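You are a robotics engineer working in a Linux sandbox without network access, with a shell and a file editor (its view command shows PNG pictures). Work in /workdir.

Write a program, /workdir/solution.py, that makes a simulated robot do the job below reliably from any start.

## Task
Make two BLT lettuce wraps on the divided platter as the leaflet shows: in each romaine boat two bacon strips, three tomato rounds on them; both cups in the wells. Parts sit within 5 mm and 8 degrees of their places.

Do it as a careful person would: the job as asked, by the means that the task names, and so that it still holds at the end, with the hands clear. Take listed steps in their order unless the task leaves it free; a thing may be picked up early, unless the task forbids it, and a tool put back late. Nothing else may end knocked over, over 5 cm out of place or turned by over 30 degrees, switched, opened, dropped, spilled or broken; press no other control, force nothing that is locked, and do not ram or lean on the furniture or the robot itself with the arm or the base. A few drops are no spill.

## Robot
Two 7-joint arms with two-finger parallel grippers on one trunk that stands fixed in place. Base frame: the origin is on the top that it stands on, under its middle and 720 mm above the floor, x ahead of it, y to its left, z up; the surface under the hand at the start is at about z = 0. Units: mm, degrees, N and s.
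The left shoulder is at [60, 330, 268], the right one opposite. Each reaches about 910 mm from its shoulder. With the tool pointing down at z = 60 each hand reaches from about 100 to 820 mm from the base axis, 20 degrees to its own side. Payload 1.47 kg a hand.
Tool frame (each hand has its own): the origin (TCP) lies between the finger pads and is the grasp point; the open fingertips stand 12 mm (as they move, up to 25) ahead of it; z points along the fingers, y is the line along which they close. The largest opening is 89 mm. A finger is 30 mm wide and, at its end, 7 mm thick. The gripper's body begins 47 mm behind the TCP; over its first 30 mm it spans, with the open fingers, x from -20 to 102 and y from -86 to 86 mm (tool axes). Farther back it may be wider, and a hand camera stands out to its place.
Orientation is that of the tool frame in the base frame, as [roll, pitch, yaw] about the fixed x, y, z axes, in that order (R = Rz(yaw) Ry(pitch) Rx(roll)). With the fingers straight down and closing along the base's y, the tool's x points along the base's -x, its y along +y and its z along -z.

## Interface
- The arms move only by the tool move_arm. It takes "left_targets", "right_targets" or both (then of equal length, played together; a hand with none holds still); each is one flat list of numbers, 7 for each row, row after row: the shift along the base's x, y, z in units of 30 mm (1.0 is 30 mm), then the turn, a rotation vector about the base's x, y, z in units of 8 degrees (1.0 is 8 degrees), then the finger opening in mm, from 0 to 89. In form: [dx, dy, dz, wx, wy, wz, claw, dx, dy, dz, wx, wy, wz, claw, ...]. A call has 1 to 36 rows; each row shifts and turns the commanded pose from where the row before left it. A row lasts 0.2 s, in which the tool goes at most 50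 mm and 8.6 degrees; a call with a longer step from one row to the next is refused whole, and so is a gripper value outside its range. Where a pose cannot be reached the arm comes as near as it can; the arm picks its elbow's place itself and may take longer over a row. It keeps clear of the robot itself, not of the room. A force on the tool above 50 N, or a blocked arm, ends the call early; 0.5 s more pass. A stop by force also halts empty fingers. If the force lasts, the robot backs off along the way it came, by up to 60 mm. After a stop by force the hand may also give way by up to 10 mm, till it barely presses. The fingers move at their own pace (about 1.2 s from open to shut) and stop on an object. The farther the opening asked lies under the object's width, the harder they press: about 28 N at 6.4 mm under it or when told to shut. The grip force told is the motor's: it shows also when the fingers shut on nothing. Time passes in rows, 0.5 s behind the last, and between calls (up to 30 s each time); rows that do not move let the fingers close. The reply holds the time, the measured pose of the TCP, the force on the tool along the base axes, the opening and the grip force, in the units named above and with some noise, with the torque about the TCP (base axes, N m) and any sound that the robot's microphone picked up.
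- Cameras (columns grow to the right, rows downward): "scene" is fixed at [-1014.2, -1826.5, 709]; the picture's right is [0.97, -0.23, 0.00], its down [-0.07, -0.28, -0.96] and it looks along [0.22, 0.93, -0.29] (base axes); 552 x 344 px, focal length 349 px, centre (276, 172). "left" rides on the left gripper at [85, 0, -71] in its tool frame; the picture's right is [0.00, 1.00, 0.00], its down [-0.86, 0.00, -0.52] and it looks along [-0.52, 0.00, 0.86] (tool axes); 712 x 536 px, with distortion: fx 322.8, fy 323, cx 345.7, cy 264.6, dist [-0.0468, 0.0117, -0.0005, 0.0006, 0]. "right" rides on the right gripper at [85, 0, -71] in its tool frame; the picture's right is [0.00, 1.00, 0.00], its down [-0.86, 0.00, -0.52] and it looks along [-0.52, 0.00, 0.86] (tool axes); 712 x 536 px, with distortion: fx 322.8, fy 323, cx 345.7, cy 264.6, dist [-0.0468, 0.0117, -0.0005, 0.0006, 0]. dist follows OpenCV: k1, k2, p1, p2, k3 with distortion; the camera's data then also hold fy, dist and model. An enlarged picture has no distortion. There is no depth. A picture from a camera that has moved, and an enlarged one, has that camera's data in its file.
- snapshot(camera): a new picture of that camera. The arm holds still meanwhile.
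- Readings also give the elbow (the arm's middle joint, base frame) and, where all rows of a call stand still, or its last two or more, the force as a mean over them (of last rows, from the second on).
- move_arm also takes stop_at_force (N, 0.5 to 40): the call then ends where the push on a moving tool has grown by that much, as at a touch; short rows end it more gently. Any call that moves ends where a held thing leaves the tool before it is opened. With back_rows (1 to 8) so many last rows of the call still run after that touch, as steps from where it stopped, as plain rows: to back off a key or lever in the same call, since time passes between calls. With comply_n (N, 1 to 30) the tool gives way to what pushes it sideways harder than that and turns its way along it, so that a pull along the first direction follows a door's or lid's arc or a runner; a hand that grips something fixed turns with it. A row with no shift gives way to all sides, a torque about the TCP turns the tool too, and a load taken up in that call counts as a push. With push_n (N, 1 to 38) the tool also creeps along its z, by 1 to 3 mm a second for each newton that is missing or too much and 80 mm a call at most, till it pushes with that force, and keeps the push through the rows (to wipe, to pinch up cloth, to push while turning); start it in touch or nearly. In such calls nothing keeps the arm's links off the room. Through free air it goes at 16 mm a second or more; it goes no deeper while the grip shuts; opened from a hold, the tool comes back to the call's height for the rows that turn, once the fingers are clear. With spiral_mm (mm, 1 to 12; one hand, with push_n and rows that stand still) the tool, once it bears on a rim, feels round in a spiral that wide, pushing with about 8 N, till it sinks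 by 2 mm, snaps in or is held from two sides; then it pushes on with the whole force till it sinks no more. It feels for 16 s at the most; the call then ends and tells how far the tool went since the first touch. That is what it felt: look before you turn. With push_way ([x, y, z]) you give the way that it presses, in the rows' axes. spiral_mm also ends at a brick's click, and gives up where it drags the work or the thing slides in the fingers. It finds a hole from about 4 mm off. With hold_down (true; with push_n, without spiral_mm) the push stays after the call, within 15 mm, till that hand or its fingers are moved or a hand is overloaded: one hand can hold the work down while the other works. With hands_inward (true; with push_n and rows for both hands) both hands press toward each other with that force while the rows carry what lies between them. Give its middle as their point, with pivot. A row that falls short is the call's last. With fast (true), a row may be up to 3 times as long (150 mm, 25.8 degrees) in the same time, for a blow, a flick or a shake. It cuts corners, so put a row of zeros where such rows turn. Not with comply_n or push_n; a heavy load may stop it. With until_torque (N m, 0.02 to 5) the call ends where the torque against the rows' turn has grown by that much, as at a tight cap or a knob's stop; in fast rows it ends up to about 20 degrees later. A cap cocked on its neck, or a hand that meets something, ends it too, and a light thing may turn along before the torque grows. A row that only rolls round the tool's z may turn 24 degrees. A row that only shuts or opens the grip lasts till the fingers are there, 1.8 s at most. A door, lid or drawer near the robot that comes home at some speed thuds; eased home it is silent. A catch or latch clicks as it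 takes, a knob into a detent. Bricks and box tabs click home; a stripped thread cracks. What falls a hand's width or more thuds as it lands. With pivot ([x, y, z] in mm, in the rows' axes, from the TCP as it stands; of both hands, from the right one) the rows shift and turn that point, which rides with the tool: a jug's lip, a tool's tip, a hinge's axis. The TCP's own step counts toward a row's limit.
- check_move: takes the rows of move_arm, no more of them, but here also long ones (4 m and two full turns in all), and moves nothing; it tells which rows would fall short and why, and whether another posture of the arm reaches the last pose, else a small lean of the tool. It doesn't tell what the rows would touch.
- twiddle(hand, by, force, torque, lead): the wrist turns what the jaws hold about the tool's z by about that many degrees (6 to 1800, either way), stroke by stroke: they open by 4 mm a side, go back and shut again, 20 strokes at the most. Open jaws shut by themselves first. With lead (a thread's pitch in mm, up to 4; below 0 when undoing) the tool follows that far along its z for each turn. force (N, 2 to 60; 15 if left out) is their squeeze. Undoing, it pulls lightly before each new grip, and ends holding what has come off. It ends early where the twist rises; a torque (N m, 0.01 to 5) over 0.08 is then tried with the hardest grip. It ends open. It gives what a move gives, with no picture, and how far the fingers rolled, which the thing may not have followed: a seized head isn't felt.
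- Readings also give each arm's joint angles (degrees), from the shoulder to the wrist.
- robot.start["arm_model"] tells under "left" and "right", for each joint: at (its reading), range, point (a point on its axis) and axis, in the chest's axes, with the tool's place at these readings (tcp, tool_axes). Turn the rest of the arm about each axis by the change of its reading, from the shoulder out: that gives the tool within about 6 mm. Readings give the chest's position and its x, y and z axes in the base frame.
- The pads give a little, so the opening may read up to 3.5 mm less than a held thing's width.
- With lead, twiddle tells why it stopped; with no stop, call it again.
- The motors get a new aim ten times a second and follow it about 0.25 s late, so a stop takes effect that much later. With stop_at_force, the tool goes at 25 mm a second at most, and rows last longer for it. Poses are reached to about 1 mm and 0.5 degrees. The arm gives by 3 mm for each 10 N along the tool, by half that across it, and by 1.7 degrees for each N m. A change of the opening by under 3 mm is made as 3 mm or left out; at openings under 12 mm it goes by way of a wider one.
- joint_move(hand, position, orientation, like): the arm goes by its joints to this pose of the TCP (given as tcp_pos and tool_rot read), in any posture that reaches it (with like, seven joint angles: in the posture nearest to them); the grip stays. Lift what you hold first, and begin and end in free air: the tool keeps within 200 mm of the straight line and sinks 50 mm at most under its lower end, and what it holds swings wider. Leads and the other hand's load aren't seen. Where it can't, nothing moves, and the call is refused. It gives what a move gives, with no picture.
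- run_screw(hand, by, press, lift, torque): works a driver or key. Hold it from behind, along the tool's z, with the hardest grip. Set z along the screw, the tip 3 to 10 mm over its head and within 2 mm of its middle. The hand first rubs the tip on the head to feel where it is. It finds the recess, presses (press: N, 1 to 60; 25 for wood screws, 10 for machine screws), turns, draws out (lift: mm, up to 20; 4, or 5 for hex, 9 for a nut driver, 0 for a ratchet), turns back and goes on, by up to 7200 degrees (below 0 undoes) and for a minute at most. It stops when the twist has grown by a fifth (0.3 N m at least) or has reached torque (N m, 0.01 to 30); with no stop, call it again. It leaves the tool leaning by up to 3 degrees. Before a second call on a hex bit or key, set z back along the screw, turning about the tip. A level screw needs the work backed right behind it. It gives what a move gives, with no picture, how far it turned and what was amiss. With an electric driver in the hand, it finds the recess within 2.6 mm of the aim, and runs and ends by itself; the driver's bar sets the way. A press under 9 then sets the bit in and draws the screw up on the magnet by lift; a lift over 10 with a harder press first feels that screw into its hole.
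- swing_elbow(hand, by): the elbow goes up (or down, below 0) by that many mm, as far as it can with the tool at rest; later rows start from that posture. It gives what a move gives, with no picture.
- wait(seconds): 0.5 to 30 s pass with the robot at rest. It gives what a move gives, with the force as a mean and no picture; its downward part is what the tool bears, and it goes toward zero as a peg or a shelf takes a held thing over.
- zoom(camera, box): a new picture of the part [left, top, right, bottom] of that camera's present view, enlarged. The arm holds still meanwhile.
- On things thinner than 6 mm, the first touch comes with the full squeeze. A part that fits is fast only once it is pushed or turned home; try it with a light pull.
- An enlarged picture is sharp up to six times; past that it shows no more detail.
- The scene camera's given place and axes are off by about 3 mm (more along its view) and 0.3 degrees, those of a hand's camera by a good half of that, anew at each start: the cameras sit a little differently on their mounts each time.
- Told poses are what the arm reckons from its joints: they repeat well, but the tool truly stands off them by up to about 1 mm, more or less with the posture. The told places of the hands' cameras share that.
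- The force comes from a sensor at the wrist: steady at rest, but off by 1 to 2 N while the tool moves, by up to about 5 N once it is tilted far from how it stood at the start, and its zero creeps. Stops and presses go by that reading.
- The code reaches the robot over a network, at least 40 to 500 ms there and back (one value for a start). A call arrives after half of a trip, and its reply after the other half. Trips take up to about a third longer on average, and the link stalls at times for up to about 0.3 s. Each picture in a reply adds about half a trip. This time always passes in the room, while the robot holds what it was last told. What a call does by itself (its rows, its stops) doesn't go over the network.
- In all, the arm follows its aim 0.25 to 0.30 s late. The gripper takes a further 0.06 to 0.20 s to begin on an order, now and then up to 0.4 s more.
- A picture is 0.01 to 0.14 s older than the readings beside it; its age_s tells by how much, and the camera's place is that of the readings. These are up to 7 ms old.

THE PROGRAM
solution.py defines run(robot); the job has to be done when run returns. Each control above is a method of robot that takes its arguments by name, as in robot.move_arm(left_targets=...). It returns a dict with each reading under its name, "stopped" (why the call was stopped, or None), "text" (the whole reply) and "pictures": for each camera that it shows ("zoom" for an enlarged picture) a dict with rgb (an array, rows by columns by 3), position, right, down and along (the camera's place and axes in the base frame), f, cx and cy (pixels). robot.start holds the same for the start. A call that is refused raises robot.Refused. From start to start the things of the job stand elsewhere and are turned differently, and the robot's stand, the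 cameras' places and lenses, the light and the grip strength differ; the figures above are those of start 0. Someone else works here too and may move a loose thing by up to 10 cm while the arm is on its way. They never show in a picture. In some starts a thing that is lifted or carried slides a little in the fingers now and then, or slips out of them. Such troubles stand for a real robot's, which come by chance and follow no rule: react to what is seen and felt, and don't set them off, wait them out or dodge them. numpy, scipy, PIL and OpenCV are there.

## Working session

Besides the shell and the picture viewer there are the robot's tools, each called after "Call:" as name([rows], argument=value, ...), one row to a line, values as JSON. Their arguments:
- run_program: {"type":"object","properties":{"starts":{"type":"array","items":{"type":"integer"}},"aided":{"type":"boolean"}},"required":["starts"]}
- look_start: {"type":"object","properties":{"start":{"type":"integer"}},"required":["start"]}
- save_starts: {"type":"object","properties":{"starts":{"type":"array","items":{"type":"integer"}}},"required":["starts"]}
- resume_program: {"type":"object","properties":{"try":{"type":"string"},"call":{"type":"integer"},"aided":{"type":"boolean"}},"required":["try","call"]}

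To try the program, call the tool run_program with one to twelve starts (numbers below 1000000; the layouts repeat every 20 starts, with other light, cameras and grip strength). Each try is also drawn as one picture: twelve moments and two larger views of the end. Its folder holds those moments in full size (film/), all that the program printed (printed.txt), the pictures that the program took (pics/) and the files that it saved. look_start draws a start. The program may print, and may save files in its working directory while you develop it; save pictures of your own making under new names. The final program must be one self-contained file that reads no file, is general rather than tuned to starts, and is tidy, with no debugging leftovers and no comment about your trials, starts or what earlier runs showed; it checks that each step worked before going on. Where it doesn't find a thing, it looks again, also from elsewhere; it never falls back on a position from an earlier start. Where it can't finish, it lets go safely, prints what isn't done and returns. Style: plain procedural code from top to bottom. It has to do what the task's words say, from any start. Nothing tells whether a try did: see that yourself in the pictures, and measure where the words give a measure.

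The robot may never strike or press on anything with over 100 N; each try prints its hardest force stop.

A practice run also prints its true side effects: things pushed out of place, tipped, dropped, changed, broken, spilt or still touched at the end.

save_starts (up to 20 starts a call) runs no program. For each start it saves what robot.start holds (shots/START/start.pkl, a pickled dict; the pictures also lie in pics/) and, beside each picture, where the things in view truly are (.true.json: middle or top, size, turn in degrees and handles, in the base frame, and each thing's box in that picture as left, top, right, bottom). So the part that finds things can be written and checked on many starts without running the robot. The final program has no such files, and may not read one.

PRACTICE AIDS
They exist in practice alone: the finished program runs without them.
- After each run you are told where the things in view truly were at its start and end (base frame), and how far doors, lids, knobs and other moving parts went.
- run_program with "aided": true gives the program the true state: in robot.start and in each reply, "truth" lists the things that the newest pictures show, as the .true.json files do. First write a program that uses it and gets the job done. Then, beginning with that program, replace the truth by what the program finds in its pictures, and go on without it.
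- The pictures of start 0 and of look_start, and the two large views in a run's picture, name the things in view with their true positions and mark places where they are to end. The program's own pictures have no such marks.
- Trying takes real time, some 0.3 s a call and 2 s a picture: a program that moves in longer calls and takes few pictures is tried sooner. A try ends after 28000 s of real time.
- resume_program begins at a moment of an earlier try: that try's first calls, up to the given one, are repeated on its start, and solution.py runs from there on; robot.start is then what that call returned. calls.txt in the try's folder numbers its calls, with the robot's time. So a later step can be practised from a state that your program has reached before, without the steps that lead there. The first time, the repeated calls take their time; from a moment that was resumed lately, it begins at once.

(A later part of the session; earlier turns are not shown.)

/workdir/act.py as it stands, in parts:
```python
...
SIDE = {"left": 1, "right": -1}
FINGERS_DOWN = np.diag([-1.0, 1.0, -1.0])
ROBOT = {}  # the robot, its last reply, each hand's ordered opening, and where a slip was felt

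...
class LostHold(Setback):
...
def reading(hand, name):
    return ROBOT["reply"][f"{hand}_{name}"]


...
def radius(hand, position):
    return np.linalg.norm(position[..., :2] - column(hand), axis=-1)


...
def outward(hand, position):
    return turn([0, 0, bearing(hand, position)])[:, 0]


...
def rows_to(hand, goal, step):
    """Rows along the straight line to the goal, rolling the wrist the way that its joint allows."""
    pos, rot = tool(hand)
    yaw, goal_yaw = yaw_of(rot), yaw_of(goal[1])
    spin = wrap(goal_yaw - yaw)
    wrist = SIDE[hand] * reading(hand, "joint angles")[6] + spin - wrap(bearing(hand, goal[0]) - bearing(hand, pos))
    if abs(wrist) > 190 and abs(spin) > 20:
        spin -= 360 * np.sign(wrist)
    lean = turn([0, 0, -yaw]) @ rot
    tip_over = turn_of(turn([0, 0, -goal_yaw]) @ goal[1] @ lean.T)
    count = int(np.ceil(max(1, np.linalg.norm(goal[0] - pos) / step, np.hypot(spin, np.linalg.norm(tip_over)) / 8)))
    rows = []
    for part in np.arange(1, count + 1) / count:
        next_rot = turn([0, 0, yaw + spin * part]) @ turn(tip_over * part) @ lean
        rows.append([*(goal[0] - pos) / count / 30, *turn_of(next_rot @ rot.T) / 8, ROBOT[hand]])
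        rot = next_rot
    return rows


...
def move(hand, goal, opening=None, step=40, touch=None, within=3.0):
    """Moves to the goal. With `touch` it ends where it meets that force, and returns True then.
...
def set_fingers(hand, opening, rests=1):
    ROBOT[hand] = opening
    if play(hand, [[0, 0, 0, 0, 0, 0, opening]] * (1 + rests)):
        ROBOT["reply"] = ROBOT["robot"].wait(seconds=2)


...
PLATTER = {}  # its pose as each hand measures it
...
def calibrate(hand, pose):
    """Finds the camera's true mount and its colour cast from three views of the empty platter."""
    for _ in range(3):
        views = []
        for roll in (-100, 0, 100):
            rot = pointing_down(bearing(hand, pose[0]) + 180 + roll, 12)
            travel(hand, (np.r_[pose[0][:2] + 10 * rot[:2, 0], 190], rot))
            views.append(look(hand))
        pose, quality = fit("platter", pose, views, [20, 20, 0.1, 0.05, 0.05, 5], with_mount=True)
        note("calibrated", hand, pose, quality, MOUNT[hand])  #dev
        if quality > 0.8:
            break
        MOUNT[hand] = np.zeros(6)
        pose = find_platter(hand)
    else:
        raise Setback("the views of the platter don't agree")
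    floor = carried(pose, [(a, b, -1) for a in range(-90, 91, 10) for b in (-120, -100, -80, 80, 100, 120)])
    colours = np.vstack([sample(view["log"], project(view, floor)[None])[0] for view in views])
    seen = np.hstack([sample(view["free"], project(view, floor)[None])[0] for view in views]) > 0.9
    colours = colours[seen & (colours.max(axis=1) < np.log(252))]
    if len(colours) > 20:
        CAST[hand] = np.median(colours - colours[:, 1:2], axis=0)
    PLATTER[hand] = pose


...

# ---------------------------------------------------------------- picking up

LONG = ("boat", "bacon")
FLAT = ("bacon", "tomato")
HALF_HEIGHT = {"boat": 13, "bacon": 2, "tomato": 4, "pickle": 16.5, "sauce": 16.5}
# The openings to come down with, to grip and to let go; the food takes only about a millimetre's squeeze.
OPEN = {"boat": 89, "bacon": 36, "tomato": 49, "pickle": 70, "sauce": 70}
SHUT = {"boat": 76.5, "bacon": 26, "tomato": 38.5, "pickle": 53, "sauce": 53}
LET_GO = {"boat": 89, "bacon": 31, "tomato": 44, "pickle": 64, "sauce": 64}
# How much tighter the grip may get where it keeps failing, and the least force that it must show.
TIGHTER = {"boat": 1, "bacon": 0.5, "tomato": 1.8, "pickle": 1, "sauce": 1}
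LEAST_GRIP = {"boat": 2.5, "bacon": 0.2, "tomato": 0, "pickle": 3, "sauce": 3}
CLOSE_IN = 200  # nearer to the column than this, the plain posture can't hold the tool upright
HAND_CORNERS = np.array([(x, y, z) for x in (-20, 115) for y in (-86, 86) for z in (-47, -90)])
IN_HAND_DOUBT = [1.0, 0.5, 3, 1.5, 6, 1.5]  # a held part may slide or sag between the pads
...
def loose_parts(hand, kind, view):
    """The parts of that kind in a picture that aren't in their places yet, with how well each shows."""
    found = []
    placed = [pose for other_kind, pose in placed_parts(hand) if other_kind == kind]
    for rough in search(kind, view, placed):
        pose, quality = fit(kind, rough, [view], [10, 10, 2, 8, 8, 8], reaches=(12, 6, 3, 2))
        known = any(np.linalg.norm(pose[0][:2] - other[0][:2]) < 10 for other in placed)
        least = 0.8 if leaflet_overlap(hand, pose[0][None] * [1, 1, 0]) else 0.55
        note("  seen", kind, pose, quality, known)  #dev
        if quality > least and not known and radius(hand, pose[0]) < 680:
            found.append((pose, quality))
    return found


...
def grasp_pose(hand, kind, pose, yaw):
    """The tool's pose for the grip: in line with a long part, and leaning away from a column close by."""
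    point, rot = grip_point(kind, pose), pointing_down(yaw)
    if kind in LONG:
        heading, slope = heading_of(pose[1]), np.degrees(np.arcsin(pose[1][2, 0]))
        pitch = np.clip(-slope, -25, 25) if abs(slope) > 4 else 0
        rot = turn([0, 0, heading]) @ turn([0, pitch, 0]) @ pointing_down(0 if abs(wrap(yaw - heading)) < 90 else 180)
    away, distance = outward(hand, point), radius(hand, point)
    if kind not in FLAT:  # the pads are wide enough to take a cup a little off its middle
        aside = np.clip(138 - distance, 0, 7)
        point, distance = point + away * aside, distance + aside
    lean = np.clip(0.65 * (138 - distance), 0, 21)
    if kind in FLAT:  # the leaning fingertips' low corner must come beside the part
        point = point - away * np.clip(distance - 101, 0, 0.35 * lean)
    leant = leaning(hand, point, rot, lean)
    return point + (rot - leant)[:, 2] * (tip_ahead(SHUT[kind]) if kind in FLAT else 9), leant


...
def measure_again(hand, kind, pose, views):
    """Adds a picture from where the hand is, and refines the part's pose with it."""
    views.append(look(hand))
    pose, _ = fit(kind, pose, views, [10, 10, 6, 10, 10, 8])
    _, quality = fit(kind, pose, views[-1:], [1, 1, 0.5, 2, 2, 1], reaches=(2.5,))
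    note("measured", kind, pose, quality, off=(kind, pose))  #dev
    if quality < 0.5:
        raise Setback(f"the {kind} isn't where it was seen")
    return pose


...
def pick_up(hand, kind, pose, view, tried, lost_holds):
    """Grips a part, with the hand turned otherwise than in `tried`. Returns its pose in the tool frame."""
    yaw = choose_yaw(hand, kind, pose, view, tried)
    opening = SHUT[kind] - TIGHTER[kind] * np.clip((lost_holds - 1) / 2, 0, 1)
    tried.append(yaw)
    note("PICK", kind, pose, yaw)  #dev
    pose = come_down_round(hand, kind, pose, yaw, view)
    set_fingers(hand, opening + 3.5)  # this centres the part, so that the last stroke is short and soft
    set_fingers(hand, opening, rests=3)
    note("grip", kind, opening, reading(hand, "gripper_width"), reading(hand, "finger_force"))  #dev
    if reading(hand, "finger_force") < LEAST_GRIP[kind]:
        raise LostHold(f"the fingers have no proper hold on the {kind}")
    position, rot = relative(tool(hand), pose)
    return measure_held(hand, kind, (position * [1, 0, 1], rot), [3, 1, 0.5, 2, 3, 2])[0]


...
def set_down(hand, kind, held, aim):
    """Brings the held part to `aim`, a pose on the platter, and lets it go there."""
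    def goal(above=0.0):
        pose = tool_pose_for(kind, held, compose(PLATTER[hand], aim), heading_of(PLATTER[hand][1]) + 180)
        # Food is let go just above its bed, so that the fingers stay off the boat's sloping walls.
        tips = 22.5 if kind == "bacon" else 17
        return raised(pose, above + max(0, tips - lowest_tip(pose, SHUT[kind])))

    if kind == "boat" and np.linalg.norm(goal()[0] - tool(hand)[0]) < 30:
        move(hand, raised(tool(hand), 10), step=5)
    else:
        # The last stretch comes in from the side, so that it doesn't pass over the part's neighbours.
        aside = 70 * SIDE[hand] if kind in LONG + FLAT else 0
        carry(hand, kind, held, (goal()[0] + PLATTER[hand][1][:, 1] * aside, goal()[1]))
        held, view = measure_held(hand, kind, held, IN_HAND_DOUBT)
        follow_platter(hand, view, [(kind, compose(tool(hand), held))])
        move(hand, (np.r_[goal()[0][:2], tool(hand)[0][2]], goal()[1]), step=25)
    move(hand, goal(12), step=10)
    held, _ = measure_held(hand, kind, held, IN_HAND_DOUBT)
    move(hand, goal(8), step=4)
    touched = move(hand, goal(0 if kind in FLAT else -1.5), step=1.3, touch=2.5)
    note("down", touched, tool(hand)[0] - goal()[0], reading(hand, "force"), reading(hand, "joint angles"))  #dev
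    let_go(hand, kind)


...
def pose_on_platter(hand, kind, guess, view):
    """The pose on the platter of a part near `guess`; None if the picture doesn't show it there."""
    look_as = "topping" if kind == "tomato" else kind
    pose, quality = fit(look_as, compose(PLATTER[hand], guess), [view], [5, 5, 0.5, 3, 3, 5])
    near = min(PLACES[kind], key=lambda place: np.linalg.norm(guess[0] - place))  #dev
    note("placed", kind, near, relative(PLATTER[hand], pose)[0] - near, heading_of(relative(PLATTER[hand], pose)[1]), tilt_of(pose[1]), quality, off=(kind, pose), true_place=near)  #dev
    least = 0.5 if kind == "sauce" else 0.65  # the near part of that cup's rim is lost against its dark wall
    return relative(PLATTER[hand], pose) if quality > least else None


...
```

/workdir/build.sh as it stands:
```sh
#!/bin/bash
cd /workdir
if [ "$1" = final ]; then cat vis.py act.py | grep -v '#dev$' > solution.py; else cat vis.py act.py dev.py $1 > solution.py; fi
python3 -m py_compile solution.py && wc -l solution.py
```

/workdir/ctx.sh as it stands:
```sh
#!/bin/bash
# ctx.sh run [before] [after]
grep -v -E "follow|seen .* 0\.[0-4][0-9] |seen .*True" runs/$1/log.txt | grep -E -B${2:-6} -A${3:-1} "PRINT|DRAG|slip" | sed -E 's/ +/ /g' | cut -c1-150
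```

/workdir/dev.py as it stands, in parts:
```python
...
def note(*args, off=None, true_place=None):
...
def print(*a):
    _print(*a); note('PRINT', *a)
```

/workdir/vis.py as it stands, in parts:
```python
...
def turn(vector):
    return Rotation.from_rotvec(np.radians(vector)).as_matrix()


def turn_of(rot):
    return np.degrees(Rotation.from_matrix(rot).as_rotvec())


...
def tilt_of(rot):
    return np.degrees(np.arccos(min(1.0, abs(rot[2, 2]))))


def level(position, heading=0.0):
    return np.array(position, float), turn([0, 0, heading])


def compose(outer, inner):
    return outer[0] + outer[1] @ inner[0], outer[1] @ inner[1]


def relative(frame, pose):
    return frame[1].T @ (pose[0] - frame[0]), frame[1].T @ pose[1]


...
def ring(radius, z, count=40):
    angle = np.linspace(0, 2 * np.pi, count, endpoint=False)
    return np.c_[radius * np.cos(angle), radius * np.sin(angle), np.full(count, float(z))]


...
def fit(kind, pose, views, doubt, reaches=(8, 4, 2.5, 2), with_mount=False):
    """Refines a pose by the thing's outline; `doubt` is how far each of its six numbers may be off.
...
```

```bash
cd /workdir && python3 - <<'E'
s=open('act.py').read()
def rep(a,b):
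    global s
    assert s.count(a)==1,(s.count(a),a)
    s=s.replace(a,b)
rep('''    """Rows along the straight line to the goal, rolling the wrist the way that its joint allows."""
''','''    """Rows straight to the goal, but round the column, rolling the wrist the way that its joint allows."""
''')
rep('''    count = int(np.ceil(max(1, np.linalg.norm(goal[0] - pos) / step, np.hypot(spin, np.linalg.norm(tip_over)) / 8)))
    rows = []
    for part in np.arange(1, count + 1) / count:
        next_rot = turn([0, 0, yaw + spin * part]) @ turn(tip_over * part) @ lean
        rows.append([*(goal[0] - pos) / count / 30, *turn_of(next_rot @ rot.T) / 8, ROBOT[hand]])
        rot = next_rot
    return rows
''','''    least = min(radius(hand, pos), radius(hand, goal[0]), CLOSE_IN + 20)
    length = np.linalg.norm(goal[0] - pos) * max(1, least / radius(hand, np.linspace(pos, goal[0])).min())
    count = int(np.ceil(max(1, length / step, np.hypot(spin, np.linalg.norm(tip_over)) / 8)))
    rows = []
    for part, point in zip(np.linspace(0, 1, count + 1)[1:], np.linspace(pos, goal[0], count + 1)[1:]):
        next_pos = point + max(0, least - radius(hand, point)) * outward(hand, point)
        next_rot = turn([0, 0, yaw + spin * part]) @ turn(tip_over * part) @ lean
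        rows.append([*(next_pos - pos) / 30, *turn_of(next_rot @ rot.T) / 8, ROBOT[hand]])
        pos, rot = next_pos, next_rot
    return rows
''')
rep('''CLOSE_IN = 200  # nearer to the column than this, the plain posture can't hold the tool upright
''','')
rep('''ROBOT = {}  #''','''CLOSE_IN = 200  # nearer to the column than this, the plain posture can't hold the tool upright
ROBOT = {}      #''')
rep('"tomato": 38.5, "pickle": 53','"tomato": 38, "pickle": 53')
rep('"tomato": 1.8,','"tomato": 1.3,')
rep('''

# ---------------------------------------------------------------- picking up
''','''

def look_of(hand, kind, pose):
    """The outline to fit: of a tomato round in a boat, on the bacon, only the top face stands out."""
    a, b, _ = relative(PLATTER[hand], pose)[0]
    return "topping" if kind == "tomato" and abs(a) < 75 and abs(abs(b) - 96) < 40 else kind


# ---------------------------------------------------------------- picking up
''')
rep('''        pose, quality = fit(kind, rough, [view], [10, 10, 2, 8, 8, 8], reaches=(12, 6, 3, 2))
''','''        guesses = [rough]
        if kind in CUPS:  # a cup may stand aslant on a board's edge
            guesses += [(rough[0] - turn(tip)[:, 2] * [16, 16, 0], turn(tip)) for tip in ring(20, 0, 4)]
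        fits = [fit(look_of(hand, kind, rough), guess, [view], [10, 10, 2, 8, 8, 8], reaches=(12, 6, 3, 2))
                for guess in guesses]
        pose, quality = max(fits, key=lambda result: result[1] - tilt_of(result[0][1]) / 200)
''')
rep('''[1, 1, 0]) else 0.55''','''[1, 1, 0]) else 0.66 if kind in CUPS else 0.55''')
rep('''FLAT = ("bacon", "tomato")
''','''FLAT = ("bacon", "tomato")
CUPS = ("pickle", "sauce")
''')
rep('''    pose, _ = fit(kind, pose, views, [10, 10, 6, 10, 10, 8])
    _, quality = fit(kind, pose, views[-1:],''','''    pose, _ = fit(look_of(hand, kind, pose), pose, views, [10, 10, 6, 10, 10, 8])
    _, quality = fit(look_of(hand, kind, pose), pose, views[-1:],''')
rep('''    look_as = "topping" if kind == "tomato" else kind
    pose, quality = fit(look_as, compose(PLATTER[hand], guess), [view], [5, 5, 0.5, 3, 3, 5])
''','''    pose = compose(PLATTER[hand], guess)
    pose, quality = fit(look_of(hand, kind, pose), pose, [view], [5, 5, 0.5, 3, 3, 5])
''')
rep('''    set_fingers(hand, opening, rests=3)
    note("grip", kind, opening, reading(hand, "gripper_width"), reading(hand, "finger_force"))  #dev
    if reading(hand, "finger_force") < LEAST_GRIP[kind]:
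        raise LostHold''','''    for _ in range(3):
        set_fingers(hand, opening, rests=3)
        note("grip", kind, opening, reading(hand, "gripper_width"), reading(hand, "finger_force"))  #dev
        if reading(hand, "finger_force") >= LEAST_GRIP[kind]:
            break
    else:
        raise LostHold''')
rep('''    if kind not in FLAT:
        return level(aim)
''','''    if kind == "boat":  # it comes to rest a little short of where it is held
        return level(aim + [1.2, 0, 0])
    if kind in CUPS:
        return level(aim)
''')
rep('''    if kind not in FLAT:  # the pads are wide''','''    if kind in CUPS:  # the pads are wide''')
rep('''    touched = move(hand, goal(0 if kind in FLAT else -1.5), step=1.3, touch=2.5)
    note("down", touched, ''','''    move(hand, goal(0 if kind in FLAT else -1.5), step=1.3, touch=2.5)
    note("down", bool(ROBOT["reply"]["stopped"]), ''')
rep('aside = 70 * SIDE[hand] if kind in LONG + FLAT else 0','aside = 0 if kind in CUPS else 70 * SIDE[hand]')
open('act.py','w').write(s)
E
./build.sh; grep -n "kind not in LONG\|kind not in FLAT" act.py
cat > judge.py <<'E'
"""judge.py: paste-free judge from the last dev pictures / logs: prints worst true offsets from log"""
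import sys,glob,re,numpy as np
for run in sorted(glob.glob('runs/%s_*'%sys.argv[1])):
    log=open(run+'/log.txt').read(); last={}
    for m in re.finditer(r'placed (\w+) (\(.*?\)) .* TRUE \[(.*?)\] y(-?\d+)',log): last[m.group(1),m.group(2)]=(np.hypot(*map(float,m.group(3).split()[:2])),int(m.group(4)))
    w={}
    for (k,p),(d,y) in last.items(): w[k]=max(w.get(k,0),round(d,1))
    print(run[5:],len(last),w,'slips',log.count('slip felt'),'drags',log.count('DRAG'),[l.split('PRINT ')[1][:60] for l in log.split('\n') if 'PRINT' in l])
E
python3 judge.py 025; ls runs/025_start104 | grep -v pkl
```

```text
1164 solution.py
383:        if kind not in LONG and tilt_of(pose[1]) > 10:
445:    if kind not in FLAT:
546:    if kind not in LONG:
724:    aslant = kind not in LONG and tilt_of(tool(hand)[1] @ held[1]) > 10
025_start100 14 {'boat': np.float64(1.4), 'bacon': np.float64(2.2), 'tomato': np.float64(2.2), 'pickle': np.float64(1.0), 'sauce': 0} slips 0 drags 0 []
025_start102 14 {'boat': np.float64(2.2), 'bacon': np.float64(2.2), 'tomato': np.float64(3.2), 'pickle': 0, 'sauce': 0} slips 0 drags 1 ['tomato: stopped in row 10 (right hand): the arm was blocked ', "tomato: the tomato isn't between the fingers"]
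025_start104 14 {'boat': np.float64(2.2), 'bacon': np.float64(2.2), 'tomato': np.float64(3.2), 'pickle': 0, 'sauce': np.float64(1.0)} slips 0 drags 0 []
025_start105 14 {'boat': np.float64(1.0), 'bacon': np.float64(1.4), 'tomato': np.float64(3.0), 'pickle': 0, 'sauce': np.float64(1.0)} slips 0 drags 0 ["boat: the boat doesn't sit in its place"]
025_start111 14 {'boat': np.float64(1.4), 'bacon': np.float64(3.0), 'tomato': np.float64(2.2), 'pickle': 0, 'sauce': np.float64(1.0)} slips 0 drags 0 ["tomato: the tomato isn't between the fingers", "tomato: the tomato isn't where it was seen"]
025_start114 13 {'boat': np.float64(1.0), 'bacon': np.float64(2.2), 'tomato': np.float64(3.2), 'pickle': np.float64(1.0)} slips 0 drags 0 ["sauce: the sauce isn't where it was seen", "sauce: the sauce isn't where it was seen", "sauce: the sauce isn't where it was seen", "sauce: the sauce isn't where it was seen", "sauce: the sauce isn't where it was seen", "sauce: the sauce isn't where it was seen", "sauce: the sauce isn't where it was seen", "sauce: the sauce isn't where it was seen", "sauce: the sauce isn't where it was seen", 'giving up: too many setbacks with the sauce', 'not done: 1 of 1 places for sauce']
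025_start115 14 {'boat': np.float64(2.0), 'bacon': np.float64(1.4), 'tomato': np.float64(3.2), 'pickle': 0, 'sauce': 0} slips 0 drags 0 ["tomato: the tomato isn't between the fingers"]
025_start117 14 {'boat': np.float64(2.0), 'bacon': np.float64(3.2), 'tomato': np.float64(2.2), 'pickle': np.float64(1.0), 'sauce': np.float64(1.0)} slips 0 drags 0 ["boat: the boat isn't where it was seen", "boat: the boat doesn't sit in its place", 'tomato: the arm fell short', 'tomato: the arm fell short', 'tomato: the arm fell short', 'tomato: a finger met the tomato or its neighbour', "tomato: the tomato isn't between the fingers", 'sauce: the fingers have no proper hold on the sauce']
calls.txt
film
film.png
log.txt
pics
printed.txt
solution.py
```

Call:
run_program(starts=[134,137,130,129,133,123,128,136,139,121,138,127], aided=true)

```text
start 134: the program ran to its end; ended at 946 s after 657 calls; force stops 0; side effects: none; picture: runs/026_start134/film.png
truly, at the start (base frame, mm): romaine boat middle [382.0, 409.0, 21.0], turned -90.0 degrees; crisp bacon strip middle [378.0, -270.0, 18.0], turned 1.0 degrees; crisp bacon strip middle [440.0, -268.0, 18.0], turned 1.0 degrees; roma tomato round middle [237.0, -295.0, 12.0], turned 76.0 degrees; roma tomato round middle [319.0, -305.0, 12.0], turned -89.0 degrees; roma tomato round middle [322.0, -229.0, 12.0], turned 59.0 degrees; romaine boat middle [382.0, 287.0, 21.0], turned -90.0 degrees; crisp bacon strip middle [382.0, -410.0, 18.0], turned 1.0 degrees; crisp bacon strip middle [444.0, -408.0, 18.0], turned 1.0 degrees; roma tomato round middle [313.0, -391.0, 12.0], turned -137.0 degrees; roma tomato round middle [215.0, -414.0, 10.0], turned -149.0 degrees; roma tomato round middle [209.0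, -219.0, 10.0], turned -92.0 degrees; special sauce cup middle [207.0, 306.0, 23.0], turned -103.0 degrees; pickle cup middle [208.0, 209.0, 23.0], turned -148.0 degrees; lettuce wrap leaflet middle [608.0, 40.0, 133.0], turned -89.0 degrees; divided platter middle [335.0, 0.0, 7.0], turned -90.0 degrees
truly, at the end (base frame, mm): romaine boat middle [336.0, 95.0, 19.0], turned -91.0 degrees; crisp bacon strip middle [339.0, 109.0, 11.0], turned 90.0 degrees; crisp bacon strip middle [338.0, 80.0, 11.0], turned 90.0 degrees; roma tomato round middle [379.0, -97.0, 17.0], turned 62.0 degrees; roma tomato round middle [380.0, 95.0, 17.0], turned -89.0 degrees; roma tomato round middle [294.0, -97.0, 17.0], turned 120.0 degrees; romaine boat middle [334.0, -97.0, 19.0], turned -90.0 degrees; crisp bacon strip middle [337.0, -83.0, 11.0], turned 90.0 degrees; crisp bacon strip middle [336.0, -112.0, 11.0], turned 90.0 degrees; roma tomato round middle [338.0, 95.0, 17.0], turned -157.0 degrees; roma tomato round middle [337.0, -97.0, 17.0], turned -143.0 degrees; roma tomato round middle [295.0, 95.0, 17.0], turned -124.0 degrees; special sauce cup middle [283.0, 0.0, 23.0], turned -145.0 degrees; pickle cup middle [386.0, 0.0, 23.0], turned 172.0 degrees; divided platter middle [335.0, 0.0, 7.0], turned -90.0 degrees; lettuce wrap leaflet middle [608.0, 40.0, 133.0], turned -89.0 degrees
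sauce: the fingers have no proper hold on the sauce
sauce: the sauce isn't where it was seen
sauce: the fingers have no proper hold on the sauce
sauce: the fingers have no proper hold on the sauce
sauce: the fingers have no proper hold on the sauce

start 137: the program ran to its end; ended at 822 s after 523 calls; force stops 0; side effects: none; picture: runs/026_start137/film.png
truly, at the start (base frame, mm): romaine boat middle [395.0, 360.0, 20.0], turned 121.0 degrees; crisp bacon strip middle [327.0, -345.0, 18.0], turned 0.0 degrees; crisp bacon strip middle [389.0, -345.0, 18.0], turned 0.0 degrees; roma tomato round middle [203.0, -286.0, 12.0], turned 10.0 degrees; roma tomato round middle [172.0, -514.0, 12.0], turned -106.0 degrees; roma tomato round middle [269.0, -415.0, 12.0], turned -27.0 degrees; romaine boat middle [332.0, 180.0, 21.0], turned -89.0 degrees; crisp bacon strip middle [327.0, -485.0, 18.0], turned 0.0 degrees; crisp bacon strip middle [389.0, -485.0, 18.0], turned 0.0 degrees; roma tomato round middle [242.0, -529.0, 12.0], turned 20.0 degrees; roma tomato round middle [258.0, -341.0, 12.0], turned -90.0 degrees; pickle cup middle [199.0, 114.0, 25.0], turned -89.0 degrees; lettuce wrap leaflet middle [560.0, -148.0, 133.0], turned -91.0 degrees; green prep board middle [300.0, 208.0, 4.0], turned -89.0 degrees; divided platter middle [285.0, -100.0, 7.0], turned -90.0 degrees; bacon rack board middle [295.0, -415.0, 8.0], turned -90.0 degrees
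truly, at the end (base frame, mm): romaine boat middle [285.0, -4.0, 19.0], turned -90.0 degrees; crisp bacon strip middle [288.0, 10.0, 11.0], turned -89.0 degrees; crisp bacon strip middle [290.0, -182.0, 11.0], turned 90.0 degrees; roma tomato round middle [331.0, -195.0, 17.0], turned -76.0 degrees; roma tomato round middle [245.0, -4.0, 17.0], turned -146.0 degrees; roma tomato round middle [331.0, -6.0, 17.0], turned -48.0 degrees; romaine boat middle [286.0, -197.0, 19.0], turned -91.0 degrees; crisp bacon strip middle [289.0, -19.0, 11.0], turned 90.0 degrees; crisp bacon strip middle [290.0, -213.0, 11.0], turned -90.0 degrees; roma tomato round middle [288.0, -4.0, 17.0], turned -31.0 degrees; roma tomato round middle [289.0, -195.0, 17.0], turned -125.0 degrees; roma tomato round middle [246.0, -195.0, 17.0], turned 41.0 degrees; special sauce cup middle [233.0, -100.0, 23.0], turned -122.0 degrees; pickle cup middle [336.0, -100.0, 23.0], turned -148.0 degrees; divided platter middle [285.0, -100.0, 7.0], turned -90.0 degrees; bacon rack board middle [295.0, -415.0, 8.0], turned -90.0 degrees
tomato: the tomato isn't between the fingers

start 130: the program ran to its end; ended at 715 s after 520 calls; force stops 0; side effects: none; picture: runs/026_start130/film.png
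truly, at the start (base frame, mm): romaine boat middle [398.0, 406.0, 20.0], turned 80.0 degrees; crisp bacon strip middle [370.0, -331.0, 18.0], turned -6.0 degrees; crisp bacon strip middle [431.0, -337.0, 18.0], turned -6.0 degrees; roma tomato round middle [314.0, -286.0, 12.0], turned -96.0 degrees; roma tomato round middle [307.0, -358.0, 12.0], turned -96.0 degrees; roma tomato round middle [299.0, -430.0, 12.0], turned -96.0 degrees; romaine boat middle [380.0, 230.0, 21.0], turned -89.0 degrees; crisp bacon strip middle [355.0, -470.0, 18.0], turned -6.0 degrees; crisp bacon strip middle [416.0, -477.0, 18.0], turned -6.0 degrees; roma tomato round middle [219.0, -477.0, 12.0], turned -167.0 degrees; roma tomato round middle [244.0, -406.0, 12.0], turned -82.0 degrees; special sauce cup middle [245.0, 289.0, 25.0], turned -89.0 degrees; pickle cup middle [202.0, 168.0, 22.0], turned -143.0 degrees; lettuce wrap leaflet middle [609.0, -57.0, 133.0], turned -92.0 degrees; green prep board middle [347.0, 258.0, 4.0], turned -89.0 degrees; divided platter middle [335.0, -50.0, 7.0], turned -90.0 degrees
truly, at the end (base frame, mm): romaine boat middle [334.0, 47.0, 19.0], turned -87.0 degrees; crisp bacon strip middle [336.0, 62.0, 11.0], turned -89.0 degrees; crisp bacon strip middle [336.0, 35.0, 11.0], turned -89.0 degrees; roma tomato round middle [296.0, -146.0, 17.0], turned -146.0 degrees; roma tomato round middle [379.0, 48.0, 17.0], turned -97.0 degrees; roma tomato round middle [337.0, 47.0, 17.0], turned -97.0 degrees; romaine boat middle [335.0, -145.0, 19.0], turned -90.0 degrees; crisp bacon strip middle [338.0, -130.0, 11.0], turned -90.0 degrees; crisp bacon strip middle [337.0, -160.0, 11.0], turned -90.0 degrees; roma tomato round middle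 [294.0, 46.0, 17.0], turned 113.0 degrees; roma tomato round middle [338.0, -145.0, 17.0], turned -129.0 degrees; roma tomato round middle [380.0, -145.0, 17.0], turned -146.0 degrees; special sauce cup middle [283.0, -50.0, 23.0], turned -113.0 degrees; pickle cup middle [387.0, -50.0, 23.0], turned 156.0 degrees; divided platter middle [335.0, -50.0, 7.0], turned -90.0 degrees; lettuce wrap leaflet middle [609.0, -57.0, 133.0], turned -92.0 degrees

start 129: the program ran to its end; ended at 257 s after 186 calls; force stops 0; side effects: none; picture: runs/026_start129/film.png
truly, at the start (base frame, mm): romaine boat middle [436.0, 425.0, 20.0], turned -151.0 degrees; crisp bacon strip middle [377.0, -295.0, 18.0], turned 0.0 degrees; crisp bacon strip middle [439.0, -295.0, 18.0], turned 0.0 degrees; roma tomato round middle [317.0, -257.0, 12.0], turned -90.0 degrees; roma tomato round middle [317.0, -329.0, 12.0], turned -90.0 degrees; roma tomato round middle [220.0, -277.0, 12.0], turned -39.0 degrees; romaine boat middle [371.0, 248.0, 21.0], turned -91.0 degrees; crisp bacon strip middle [377.0, -435.0, 18.0], turned 0.0 degrees; crisp bacon strip middle [439.0, -435.0, 18.0], turned 0.0 degrees; roma tomato round middle [317.0, -473.0, 12.0], turned -90.0 degrees; roma tomato round middle [224.0, -361.0, 12.0], turned 78.0 degrees; roma tomato round middle [228.0, -436.0, 12.0], turned 58.0 degrees; special sauce cup middle [226.0, 262.0, 25.0], turned 92.0 degrees; pickle cup middle [235.0, 188.0, 25.0], turned -91.0 degrees; lettuce wrap leaflet middle [604.0, -86.0, 133.0], turned -90.0 degrees; divided platter middle [335.0, -50.0, 7.0], turned -90.0 degrees
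truly, at the end (base frame, mm): romaine boat middle [336.0, 47.0, 19.0], turned -89.0 degrees; crisp bacon strip middle [338.0, 60.0, 11.0], turned -89.0 degrees; crisp bacon strip middle [439.0, -295.0, 18.0], turned 0.0 degrees; roma tomato round middle [317.0, -257.0, 12.0], turned -90.0 degrees; roma tomato round middle [317.0, -329.0, 12.0], turned -90.0 degrees; roma tomato round middle [220.0, -277.0, 12.0], turned -39.0 degrees; romaine boat middle [334.0, -146.0, 19.0], turned -90.0 degrees; crisp bacon strip middle [339.0, 32.0, 11.0], turned 90.0 degrees; crisp bacon strip middle [439.0, -435.0, 18.0], turned 0.0 degrees; roma tomato round middle [317.0, -473.0, 12.0], turned -90.0 degrees; roma tomato round middle [224.0, -361.0, 12.0], turned 78.0 degrees; roma tomato round middle [228.0, -436.0, 12.0], turned 58.0 degrees; special sauce cup middle [226.0, 262.0, 25.0], turned 92.0 degrees; pickle cup middle [235.0, 188.0, 25.0], turned -91.0 degrees; bacon rack board middle [345.0, -365.0, 8.0], turned -90.0 degrees; green prep board middle [339.0, 277.0, 4.0], turned -91.0 degrees
boat: the boat isn't between the fingers
bacon: the bacon doesn't sit in its place
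giving up: the platter isn't to be seen
not done: 3 of 4 places for bacon
not done: 6 of 6 places for tomato
not done: 1 of 1 places for pickle
not done: 1 of 1 places for sauce

start 133: the program ran to its end; ended at 831 s after 517 calls; force stops 0; side effects: none; picture: runs/026_start133/film.png
truly, at the start (base frame, mm): romaine boat middle [301.0, 417.0, 20.0], turned 104.0 degrees; crisp bacon strip middle [365.0, -300.0, 18.0], turned 0.0 degrees; crisp bacon strip middle [427.0, -299.0, 18.0], turned 0.0 degrees; roma tomato round middle [305.0, -262.0, 12.0], turned -90.0 degrees; roma tomato round middle [305.0, -334.0, 12.0], turned -90.0 degrees; roma tomato round middle [242.0, -478.0, 12.0], turned 31.0 degrees; romaine boat middle [386.0, 240.0, 21.0], turned -91.0 degrees; crisp bacon strip middle [366.0, -440.0, 18.0], turned 0.0 degrees; crisp bacon strip middle [428.0, -439.0, 18.0], turned 0.0 degrees; roma tomato round middle [306.0, -478.0, 12.0], turned -90.0 degrees; roma tomato round middle [304.0, -412.0, 12.0], turned 166.0 degrees; roma tomato round middle [207.0, -315.0, 12.0], turned -46.0 degrees; special sauce cup middle [253.0, 302.0, 25.0], turned -91.0 degrees; pickle cup middle [236.0, 202.0, 25.0], turned 127.0 degrees; green prep board middle [354.0, 268.0, 4.0], turned -91.0 degrees; lettuce wrap leaflet middle [600.0, -139.0, 133.0], turned -91.0 degrees
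truly, at the end (base frame, mm): romaine boat middle [336.0, 44.0, 19.0], turned -91.0 degrees; crisp bacon strip middle [339.0, 59.0, 11.0], turned -91.0 degrees; crisp bacon strip middle [338.0, 31.0, 11.0], turned 91.0 degrees; roma tomato round middle [337.0, 46.0, 17.0], turned -19.0 degrees; roma tomato round middle [297.0, -146.0, 17.0], turned -90.0 degrees; roma tomato round middle [381.0, -146.0, 17.0], turned -30.0 degrees; romaine boat middle [337.0, -147.0, 19.0], turned -91.0 degrees; crisp bacon strip middle [338.0, -132.0, 11.0], turned 90.0 degrees; crisp bacon strip middle [338.0, -162.0, 11.0], turned -90.0 degrees; roma tomato round middle [295.0, 45.0, 17.0], turned -149.0 degrees; roma tomato round middle [380.0, 44.0, 17.0], turned 167.0 degrees; roma tomato round middle [338.0, -146.0, 17.0], turned -38.0 degrees; special sauce cup middle [283.0, -51.0, 23.0], turned -119.0 degrees; pickle cup middle [386.0, -50.0, 23.0], turned 97.0 degrees; divided platter middle [335.0, -50.0, 7.0], turned -90.0 degrees; lettuce wrap leaflet middle [600.0, -139.0, 133.0], turned -91.0 degrees
boat: the boat isn't between the fingers
boat: the boat doesn't sit in its place

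start 123: the program ran to its end; ended at 705 s after 516 calls; force stops 0; side effects: none; picture: runs/026_start123/film.png
truly, at the start (base frame, mm): romaine boat middle [360.0, 418.0, 19.0], turned 74.0 degrees; crisp bacon strip middle [377.0, -295.0, 18.0], turned 0.0 degrees; crisp bacon strip middle [439.0, -295.0, 18.0], turned 0.0 degrees; roma tomato round middle [319.0, -271.0, 12.0], turned 171.0 degrees; roma tomato round middle [248.0, -317.0, 12.0], turned 71.0 degrees; roma tomato round middle [317.0, -401.0, 12.0], turned -90.0 degrees; romaine boat middle [384.0, 235.0, 21.0], turned -90.0 degrees; crisp bacon strip middle [377.0, -435.0, 18.0], turned 0.0 degrees; crisp bacon strip middle [439.0, -435.0, 18.0], turned 0.0 degrees; roma tomato round middle [317.0, -473.0, 12.0], turned -90.0 degrees; roma tomato round middle [219.0, -239.0, 12.0], turned 159.0 degrees; roma tomato round middle [241.0, -452.0, 12.0], turned -41.0 degrees; lettuce wrap leaflet middle [605.0, -50.0, 133.0], turned -90.0 degrees; divided platter middle [335.0, -50.0, 7.0], turned -90.0 degrees; green prep board middle [353.0, 263.0, 4.0], turned -90.0 degrees; bacon rack board middle [345.0, -365.0, 8.0], turned -90.0 degrees
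truly, at the end (base frame, mm): romaine boat middle [337.0, 45.0, 19.0], turned -89.0 degrees; crisp bacon strip middle [339.0, 59.0, 11.0], turned -90.0 degrees; crisp bacon strip middle [340.0, -133.0, 11.0], turned 90.0 degrees; roma tomato round middle [297.0, -147.0, 17.0], turned 170.0 degrees; roma tomato round middle [381.0, -147.0, 17.0], turned 58.0 degrees; roma tomato round middle [380.0, 45.0, 17.0], turned -94.0 degrees; romaine boat middle [335.0, -148.0, 19.0], turned -90.0 degrees; crisp bacon strip middle [339.0, 30.0, 11.0], turned 90.0 degrees; crisp bacon strip middle [339.0, -163.0, 11.0], turned -90.0 degrees; roma tomato round middle [338.0, 45.0, 17.0], turned -148.0 degrees; roma tomato round middle [339.0, -146.0, 17.0], turned 136.0 degrees; roma tomato round middle [296.0, 44.0, 17.0], turned -40.0 degrees; special sauce cup middle [283.0, -49.0, 23.0], turned -118.0 degrees; pickle cup middle [386.0, -50.0, 23.0], turned 129.0 degrees; divided platter middle [335.0, -50.0, 7.0], turned -90.0 degrees; lettuce wrap leaflet middle [605.0, -50.0, 133.0], turned -90.0 degrees

start 128: the program ran to its end; ended at 886 s after 555 calls; force stops 0; side effects: none; picture: runs/026_start128/film.png
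truly, at the start (base frame, mm): romaine boat middle [426.0, 424.0, 18.0], turned 91.0 degrees; crisp bacon strip middle [357.0, -312.0, 18.0], turned -10.0 degrees; crisp bacon strip middle [418.0, -322.0, 18.0], turned -10.0 degrees; roma tomato round middle [305.0, -264.0, 12.0], turned -100.0 degrees; roma tomato round middle [292.0, -335.0, 12.0], turned -100.0 degrees; roma tomato round middle [206.0, -459.0, 12.0], turned 169.0 degrees; romaine boat middle [382.0, 237.0, 21.0], turned -90.0 degrees; crisp bacon strip middle [333.0, -450.0, 18.0], turned -10.0 degrees; crisp bacon strip middle [394.0, -460.0, 18.0], turned -10.0 degrees; roma tomato round middle [267.0, -477.0, 12.0], turned -100.0 degrees; roma tomato round middle [229.0, -273.0, 12.0], turned 73.0 degrees; roma tomato round middle [253.0, -396.0, 12.0], turned 116.0 degrees; special sauce cup middle [248.0, 298.0, 25.0], turned -90.0 degrees; pickle cup middle [251.0, 144.0, 25.0], turned -106.0 degrees; lettuce wrap leaflet middle [591.0, -164.0, 133.0], turned -91.0 degrees; divided platter middle [335.0, -50.0, 7.0], turned -90.0 degrees
truly, at the end (base frame, mm): romaine boat middle [338.0, 46.0, 19.0], turned -91.0 degrees; crisp bacon strip middle [339.0, 31.0, 11.0], turned -91.0 degrees; crisp bacon strip middle [341.0, 61.0, 11.0], turned -90.0 degrees; roma tomato round middle [339.0, 47.0, 17.0], turned -149.0 degrees; roma tomato round middle [381.0, 45.0, 17.0], turned -101.0 degrees; roma tomato round middle [380.0, -147.0, 17.0], turned 149.0 degrees; romaine boat middle [336.0, -147.0, 19.0], turned -91.0 degrees; crisp bacon strip middle [338.0, -162.0, 11.0], turned -90.0 degrees; crisp bacon strip middle [338.0, -133.0, 11.0], turned -90.0 degrees; roma tomato round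 middle [296.0, 45.0, 17.0], turned -165.0 degrees; roma tomato round middle [338.0, -147.0, 17.0], turned 68.0 degrees; roma tomato round middle [295.0, -146.0, 17.0], turned 146.0 degrees; special sauce cup middle [283.0, -51.0, 23.0], turned -113.0 degrees; pickle cup middle [386.0, -49.0, 23.0], turned -165.0 degrees; divided platter middle [335.0, -50.0, 7.0], turned -90.0 degrees; lettuce wrap leaflet middle [591.0, -164.0, 133.0], turned -91.0 degrees
boat: the boat doesn't sit in its place
tomato: the tomato isn't between the fingers

start 136: the program ran to its end; ended at 840 s after 502 calls; force stops 0; side effects: none; picture: runs/026_start136/film.png
truly, at the start (base frame, mm): romaine boat middle [396.0, 391.0, 21.0], turned 46.0 degrees; crisp bacon strip middle [377.0, -295.0, 18.0], turned 0.0 degrees; crisp bacon strip middle [439.0, -295.0, 18.0], turned 0.0 degrees; roma tomato round middle [288.0, -267.0, 12.0], turned 174.0 degrees; roma tomato round middle [317.0, -329.0, 12.0], turned -90.0 degrees; roma tomato round middle [317.0, -401.0, 12.0], turned -90.0 degrees; romaine boat middle [423.0, 220.0, 21.0], turned -89.0 degrees; crisp bacon strip middle [377.0, -435.0, 18.0], turned 0.0 degrees; crisp bacon strip middle [439.0, -435.0, 18.0], turned 0.0 degrees; roma tomato round middle [283.0, -477.0, 12.0], turned 24.0 degrees; roma tomato round middle [221.0, -298.0, 12.0], turned 172.0 degrees; roma tomato round middle [251.0, -387.0, 12.0], turned -45.0 degrees; special sauce cup middle [248.0, 298.0, 25.0], turned -90.0 degrees; green prep board middle [350.0, 265.0, 4.0], turned -90.0 degrees; lettuce wrap leaflet middle [611.0, -107.0, 133.0], turned -90.0 degrees; divided platter middle [335.0, -50.0, 7.0],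 turned -90.0 degrees
truly, at the end (base frame, mm): romaine boat middle [335.0, 46.0, 19.0], turned -90.0 degrees; crisp bacon strip middle [337.0, 61.0, 11.0], turned -90.0 degrees; crisp bacon strip middle [339.0, -132.0, 11.0], turned -90.0 degrees; roma tomato round middle [337.0, 47.0, 17.0], turned 173.0 degrees; roma tomato round middle [380.0, -146.0, 17.0], turned -90.0 degrees; roma tomato round middle [381.0, 46.0, 17.0], turned -101.0 degrees; romaine boat middle [337.0, -146.0, 19.0], turned -91.0 degrees; crisp bacon strip middle [338.0, 32.0, 11.0], turned 90.0 degrees; crisp bacon strip middle [338.0, -161.0, 11.0], turned -90.0 degrees; roma tomato round middle [295.0, 46.0, 17.0], turned -47.0 degrees; roma tomato round middle [297.0, -145.0, 17.0], turned -131.0 degrees; roma tomato round middle [338.0, -145.0, 17.0], turned -79.0 degrees; special sauce cup middle [282.0, -50.0, 23.0], turned -162.0 degrees; pickle cup middle [386.0, -50.0, 23.0], turned -163.0 degrees; divided platter middle [335.0, -50.0, 7.0], turned -90.0 degrees; lettuce wrap leaflet middle [611.0, -107.0, 133.0], turned -90.0 degrees
sauce: the sauce isn't between the fingers

start 139: the program ran to its end; ended at 768 s after 501 calls; force stops 0; side effects: none; picture: runs/026_start139/film.png
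truly, at the start (base frame, mm): romaine boat middle [285.0, 366.0, 20.0], turned -36.0 degrees; crisp bacon strip middle [364.0, -354.0, 18.0], turned -1.0 degrees; crisp bacon strip middle [426.0, -355.0, 18.0], turned -1.0 degrees; roma tomato round middle [288.0, -322.0, 12.0], turned -84.0 degrees; roma tomato round middle [281.0, -397.0, 12.0], turned -66.0 degrees; roma tomato round middle [303.0, -459.0, 12.0], turned -91.0 degrees; romaine boat middle [382.0, 187.0, 21.0], turned -90.0 degrees; crisp bacon strip middle [362.0, -494.0, 18.0], turned -1.0 degrees; crisp bacon strip middle [424.0, -495.0, 18.0], turned -1.0 degrees; roma tomato round middle [206.0, -524.0, 12.0], turned 162.0 degrees; roma tomato round middle [208.0, -312.0, 12.0], turned 20.0 degrees; roma tomato round middle [213.0, -455.0, 12.0], turned -37.0 degrees; special sauce cup middle [228.0, 210.0, 25.0], turned 10.0 degrees; pickle cup middle [218.0, 89.0, 25.0], turned 1.0 degrees; green prep board middle [350.0, 215.0, 4.0], turned -90.0 degrees; divided platter middle [335.0, -100.0, 7.0], turned -90.0 degrees
truly, at the end (base frame, mm): romaine boat middle [335.0, -5.0, 19.0], turned -91.0 degrees; crisp bacon strip middle [337.0, -19.0, 11.0], turned -90.0 degrees; crisp bacon strip middle [338.0, 11.0, 11.0], turned -90.0 degrees; roma tomato round middle [295.0, -3.0, 17.0], turned -82.0 degrees; roma tomato round middle [337.0, -3.0, 17.0], turned -66.0 degrees; roma tomato round middle [380.0, -4.0, 17.0], turned -101.0 degrees; romaine boat middle [335.0, -197.0, 19.0], turned -91.0 degrees; crisp bacon strip middle [338.0, -212.0, 11.0], turned -90.0 degrees; crisp bacon strip middle [337.0, -183.0, 11.0], turned -90.0 degrees; roma tomato round middle [380.0, -195.0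, 17.0], turned 92.0 degrees; roma tomato round middle [295.0, -195.0, 17.0], turned 79.0 degrees; roma tomato round middle [338.0, -195.0, 17.0], turned -37.0 degrees; special sauce cup middle [284.0, -100.0, 23.0], turned -20.0 degrees; pickle cup middle [387.0, -100.0, 23.0], turned -69.0 degrees; divided platter middle [335.0, -100.0, 7.0], turned -90.0 degrees; bacon rack board middle [331.0, -423.0, 8.0], turned -91.0 degrees
boat: the boat isn't where it was seen

start 121: the program ran to its end; ended at 1072 s after 696 calls; force stops 0; side effects: none; picture: runs/026_start121/film.png
truly, at the start (base frame, mm): romaine boat middle [392.0, 418.0, 20.0], turned 107.0 degrees; crisp bacon strip middle [327.0, -295.0, 18.0], turned 0.0 degrees; crisp bacon strip middle [389.0, -295.0, 18.0], turned 0.0 degrees; roma tomato round middle [234.0, -235.0, 12.0], turned 95.0 degrees; roma tomato round middle [263.0, -384.0, 12.0], turned 127.0 degrees; roma tomato round middle [260.0, -456.0, 12.0], turned 145.0 degrees; romaine boat middle [388.0, 229.0, 21.0], turned 95.0 degrees; crisp bacon strip middle [327.0, -435.0, 18.0], turned 0.0 degrees; crisp bacon strip middle [389.0, -435.0, 18.0], turned 0.0 degrees; roma tomato round middle [194.0, -477.0, 12.0], turned 155.0 degrees; roma tomato round middle [199.0, -293.0, 12.0], turned -90.0 degrees; roma tomato round middle [164.0, -365.0, 11.0], turned 115.0 degrees; pickle cup middle [158.0, 203.0, 23.0], turned -178.0 degrees; lettuce wrap leaflet middle [555.0, -50.0, 133.0], turned -90.0 degrees; divided platter middle [285.0, -50.0, 7.0], turned -90.0 degrees; green prep board middle [300.0, 265.0, 4.0], turned -90.0 degrees
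truly, at the end (base frame, mm): romaine boat middle [286.0, 46.0, 19.0], turned -90.0 degrees; crisp bacon strip middle [289.0, 61.0, 11.0], turned -91.0 degrees; crisp bacon strip middle [289.0, -132.0, 11.0], turned -90.0 degrees; roma tomato round middle [245.0, -146.0, 17.0], turned 79.0 degrees; roma tomato round middle [331.0, 46.0, 17.0], turned 126.0 degrees; roma tomato round middle [288.0, 46.0, 17.0], turned 146.0 degrees; romaine boat middle [285.0, -147.0, 19.0], turned -91.0 degrees; crisp bacon strip middle [289.0, 31.0, 11.0], turned -90.0 degrees; crisp bacon strip middle [288.0, -162.0, 11.0], turned -90.0 degrees; roma tomato round middle [246.0, 47.0, 17.0], turned 156.0 degrees; roma tomato round middle [330.0, -146.0, 17.0], turned -118.0 degrees; roma tomato round middle [287.0, -146.0, 17.0], turned 116.0 degrees; special sauce cup middle [232.0, -50.0, 23.0], turned -114.0 degrees; pickle cup middle [337.0, -50.0, 23.0], turned 139.0 degrees; divided platter middle [285.0, -50.0, 7.0], turned -90.0 degrees; lettuce wrap leaflet middle [555.0, -50.0, 133.0], turned -90.0 degrees
boat: the boat doesn't sit in its place
tomato: the tomato isn't where it was seen
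pickle: the pickle isn't between the fingers
sauce: the sauce isn't between the fingers
sauce: the sauce isn't between the fingers

start 138: the program ran to its end; ended at 1139 s after 636 calls; force stops 0; side effects: none; picture: runs/026_start138/film.png
truly, at the start (base frame, mm): romaine boat middle [408.0, 407.0, 21.0], turned -74.0 degrees; crisp bacon strip middle [329.0, -298.0, 18.0], turned 1.0 degrees; crisp bacon strip middle [391.0, -297.0, 18.0], turned 1.0 degrees; roma tomato round middle [269.0, -262.0, 12.0], turned -89.0 degrees; roma tomato round middle [163.0, -377.0, 10.0], turned 38.0 degrees; roma tomato round middle [253.0, -351.0, 12.0], turned 93.0 degrees; romaine boat middle [316.0, 243.0, 21.0], turned -93.0 degrees; crisp bacon strip middle [332.0, -438.0, 18.0], turned 1.0 degrees; crisp bacon strip middle [394.0, -437.0, 18.0], turned 1.0 degrees; roma tomato round middle [251.0, -465.0, 12.0], turned 33.0 degrees; roma tomato round middle [201.0, -299.0, 12.0], turned -89.0 degrees; roma tomato round middle [176.0, -452.0, 12.0], turned -163.0 degrees; special sauce cup middle [168.0, 304.0, 25.0], turned 173.0 degrees; green prep board middle [285.0, 272.0, 4.0], turned -93.0 degrees; lettuce wrap leaflet middle [553.0, -61.0, 133.0], turned -92.0 degrees; bacon rack board middle [299.0, -369.0, 8.0], turned -89.0 degrees
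truly, at the end (base frame, mm): romaine boat middle [286.0, 46.0, 19.0], turned -91.0 degrees; crisp bacon strip middle [288.0, 61.0, 11.0], turned -91.0 degrees; crisp bacon strip middle [289.0, 32.0, 11.0], turned 90.0 degrees; roma tomato round middle [332.0, 46.0, 17.0], turned -19.0 degrees; roma tomato round middle [246.0, -145.0, 17.0], turned 34.0 degrees; roma tomato round middle [331.0, -146.0, 17.0], turned 62.0 degrees; romaine boat middle [285.0, -146.0, 19.0], turned -90.0 degrees; crisp bacon strip middle [289.0, -132.0, 11.0], turned 90.0 degrees; crisp bacon strip middle [288.0, -160.0, 11.0], turned 90.0 degrees; roma tomato round middle [289.0, 47.0, 17.0], turned 12.0 degrees; roma tomato round middle [289.0, -145.0, 17.0], turned -109.0 degrees; roma tomato round middle [246.0, 46.0, 17.0], turned -151.0 degrees; special sauce cup middle [232.0, -50.0, 23.0], turned 173.0 degrees; pickle cup middle [336.0, -50.0, 23.0], turned -130.0 degrees; divided platter middle [285.0, -50.0, 7.0], turned -90.0 degrees; lettuce wrap leaflet middle [553.0, -61.0, 133.0], turned -92.0 degrees
tomato: the tomato isn't where it was seen
tomato: the tomato isn't where it was seen

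start 127: the program ran to its end; ended at 792 s after 526 calls; force stops 0; side effects: none; picture: runs/026_start127/film.png
truly, at the start (base frame, mm): romaine boat middle [382.0, 459.0, 21.0], turned -90.0 degrees; crisp bacon strip middle [377.0, -195.0, 18.0], turned 0.0 degrees; crisp bacon strip middle [439.0, -195.0, 18.0], turned 0.0 degrees; roma tomato round middle [237.0, -372.0, 12.0], turned 99.0 degrees; roma tomato round middle [319.0, -247.0, 12.0], turned -90.0 degrees; roma tomato round middle [317.0, -301.0, 12.0], turned -90.0 degrees; romaine boat middle [382.0, 337.0, 21.0], turned -90.0 degrees; crisp bacon strip middle [377.0, -335.0, 18.0], turned 0.0 degrees; crisp bacon strip middle [439.0, -335.0, 18.0], turned 0.0 degrees; roma tomato round middle [317.0, -373.0, 12.0], turned -90.0 degrees; roma tomato round middle [226.0, -174.0, 12.0], turned 162.0 degrees; roma tomato round middle [248.0, -307.0, 12.0], turned -139.0 degrees; special sauce cup middle [248.0, 398.0, 25.0], turned -90.0 degrees; pickle cup middle [248.0, 273.0, 25.0], turned -90.0 degrees; lettuce wrap leaflet middle [599.0, -16.0, 133.0], turned -89.0 degrees; divided platter middle [335.0, 50.0, 7.0], turned -90.0 degrees
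truly, at the end (base frame, mm): romaine boat middle [337.0, 146.0, 19.0], turned -90.0 degrees; crisp bacon strip middle [338.0, 161.0, 11.0], turned -90.0 degrees; crisp bacon strip middle [337.0, -32.0, 11.0], turned 90.0 degrees; roma tomato round middle [295.0, -47.0, 17.0], turned 93.0 degrees; roma tomato round middle [380.0, 146.0, 17.0], turned -39.0 degrees; roma tomato round middle [338.0, 146.0, 17.0], turned -110.0 degrees; romaine boat middle [334.0, -47.0, 19.0], turned -90.0 degrees; crisp bacon strip middle [338.0, 130.0, 11.0], turned 90.0 degrees; crisp bacon strip middle [337.0, -62.0, 11.0], turned 90.0 degrees; roma tomato round middle [295.0, 146.0, 17.0], turned -101.0 degrees; roma tomato round middle [337.0, -46.0, 17.0], turned -147.0 degrees; roma tomato round middle [380.0, -46.0, 17.0], turned -169.0 degrees; special sauce cup middle [282.0, 50.0, 23.0], turned -108.0 degrees; pickle cup middle [386.0, 50.0, 23.0], turned -72.0 degrees; divided platter middle [335.0, 50.0, 7.0], turned -90.0 degrees; lettuce wrap leaflet middle [599.0, -16.0, 133.0], turned -89.0 degrees
tomato: the tomato isn't where it was seen
```

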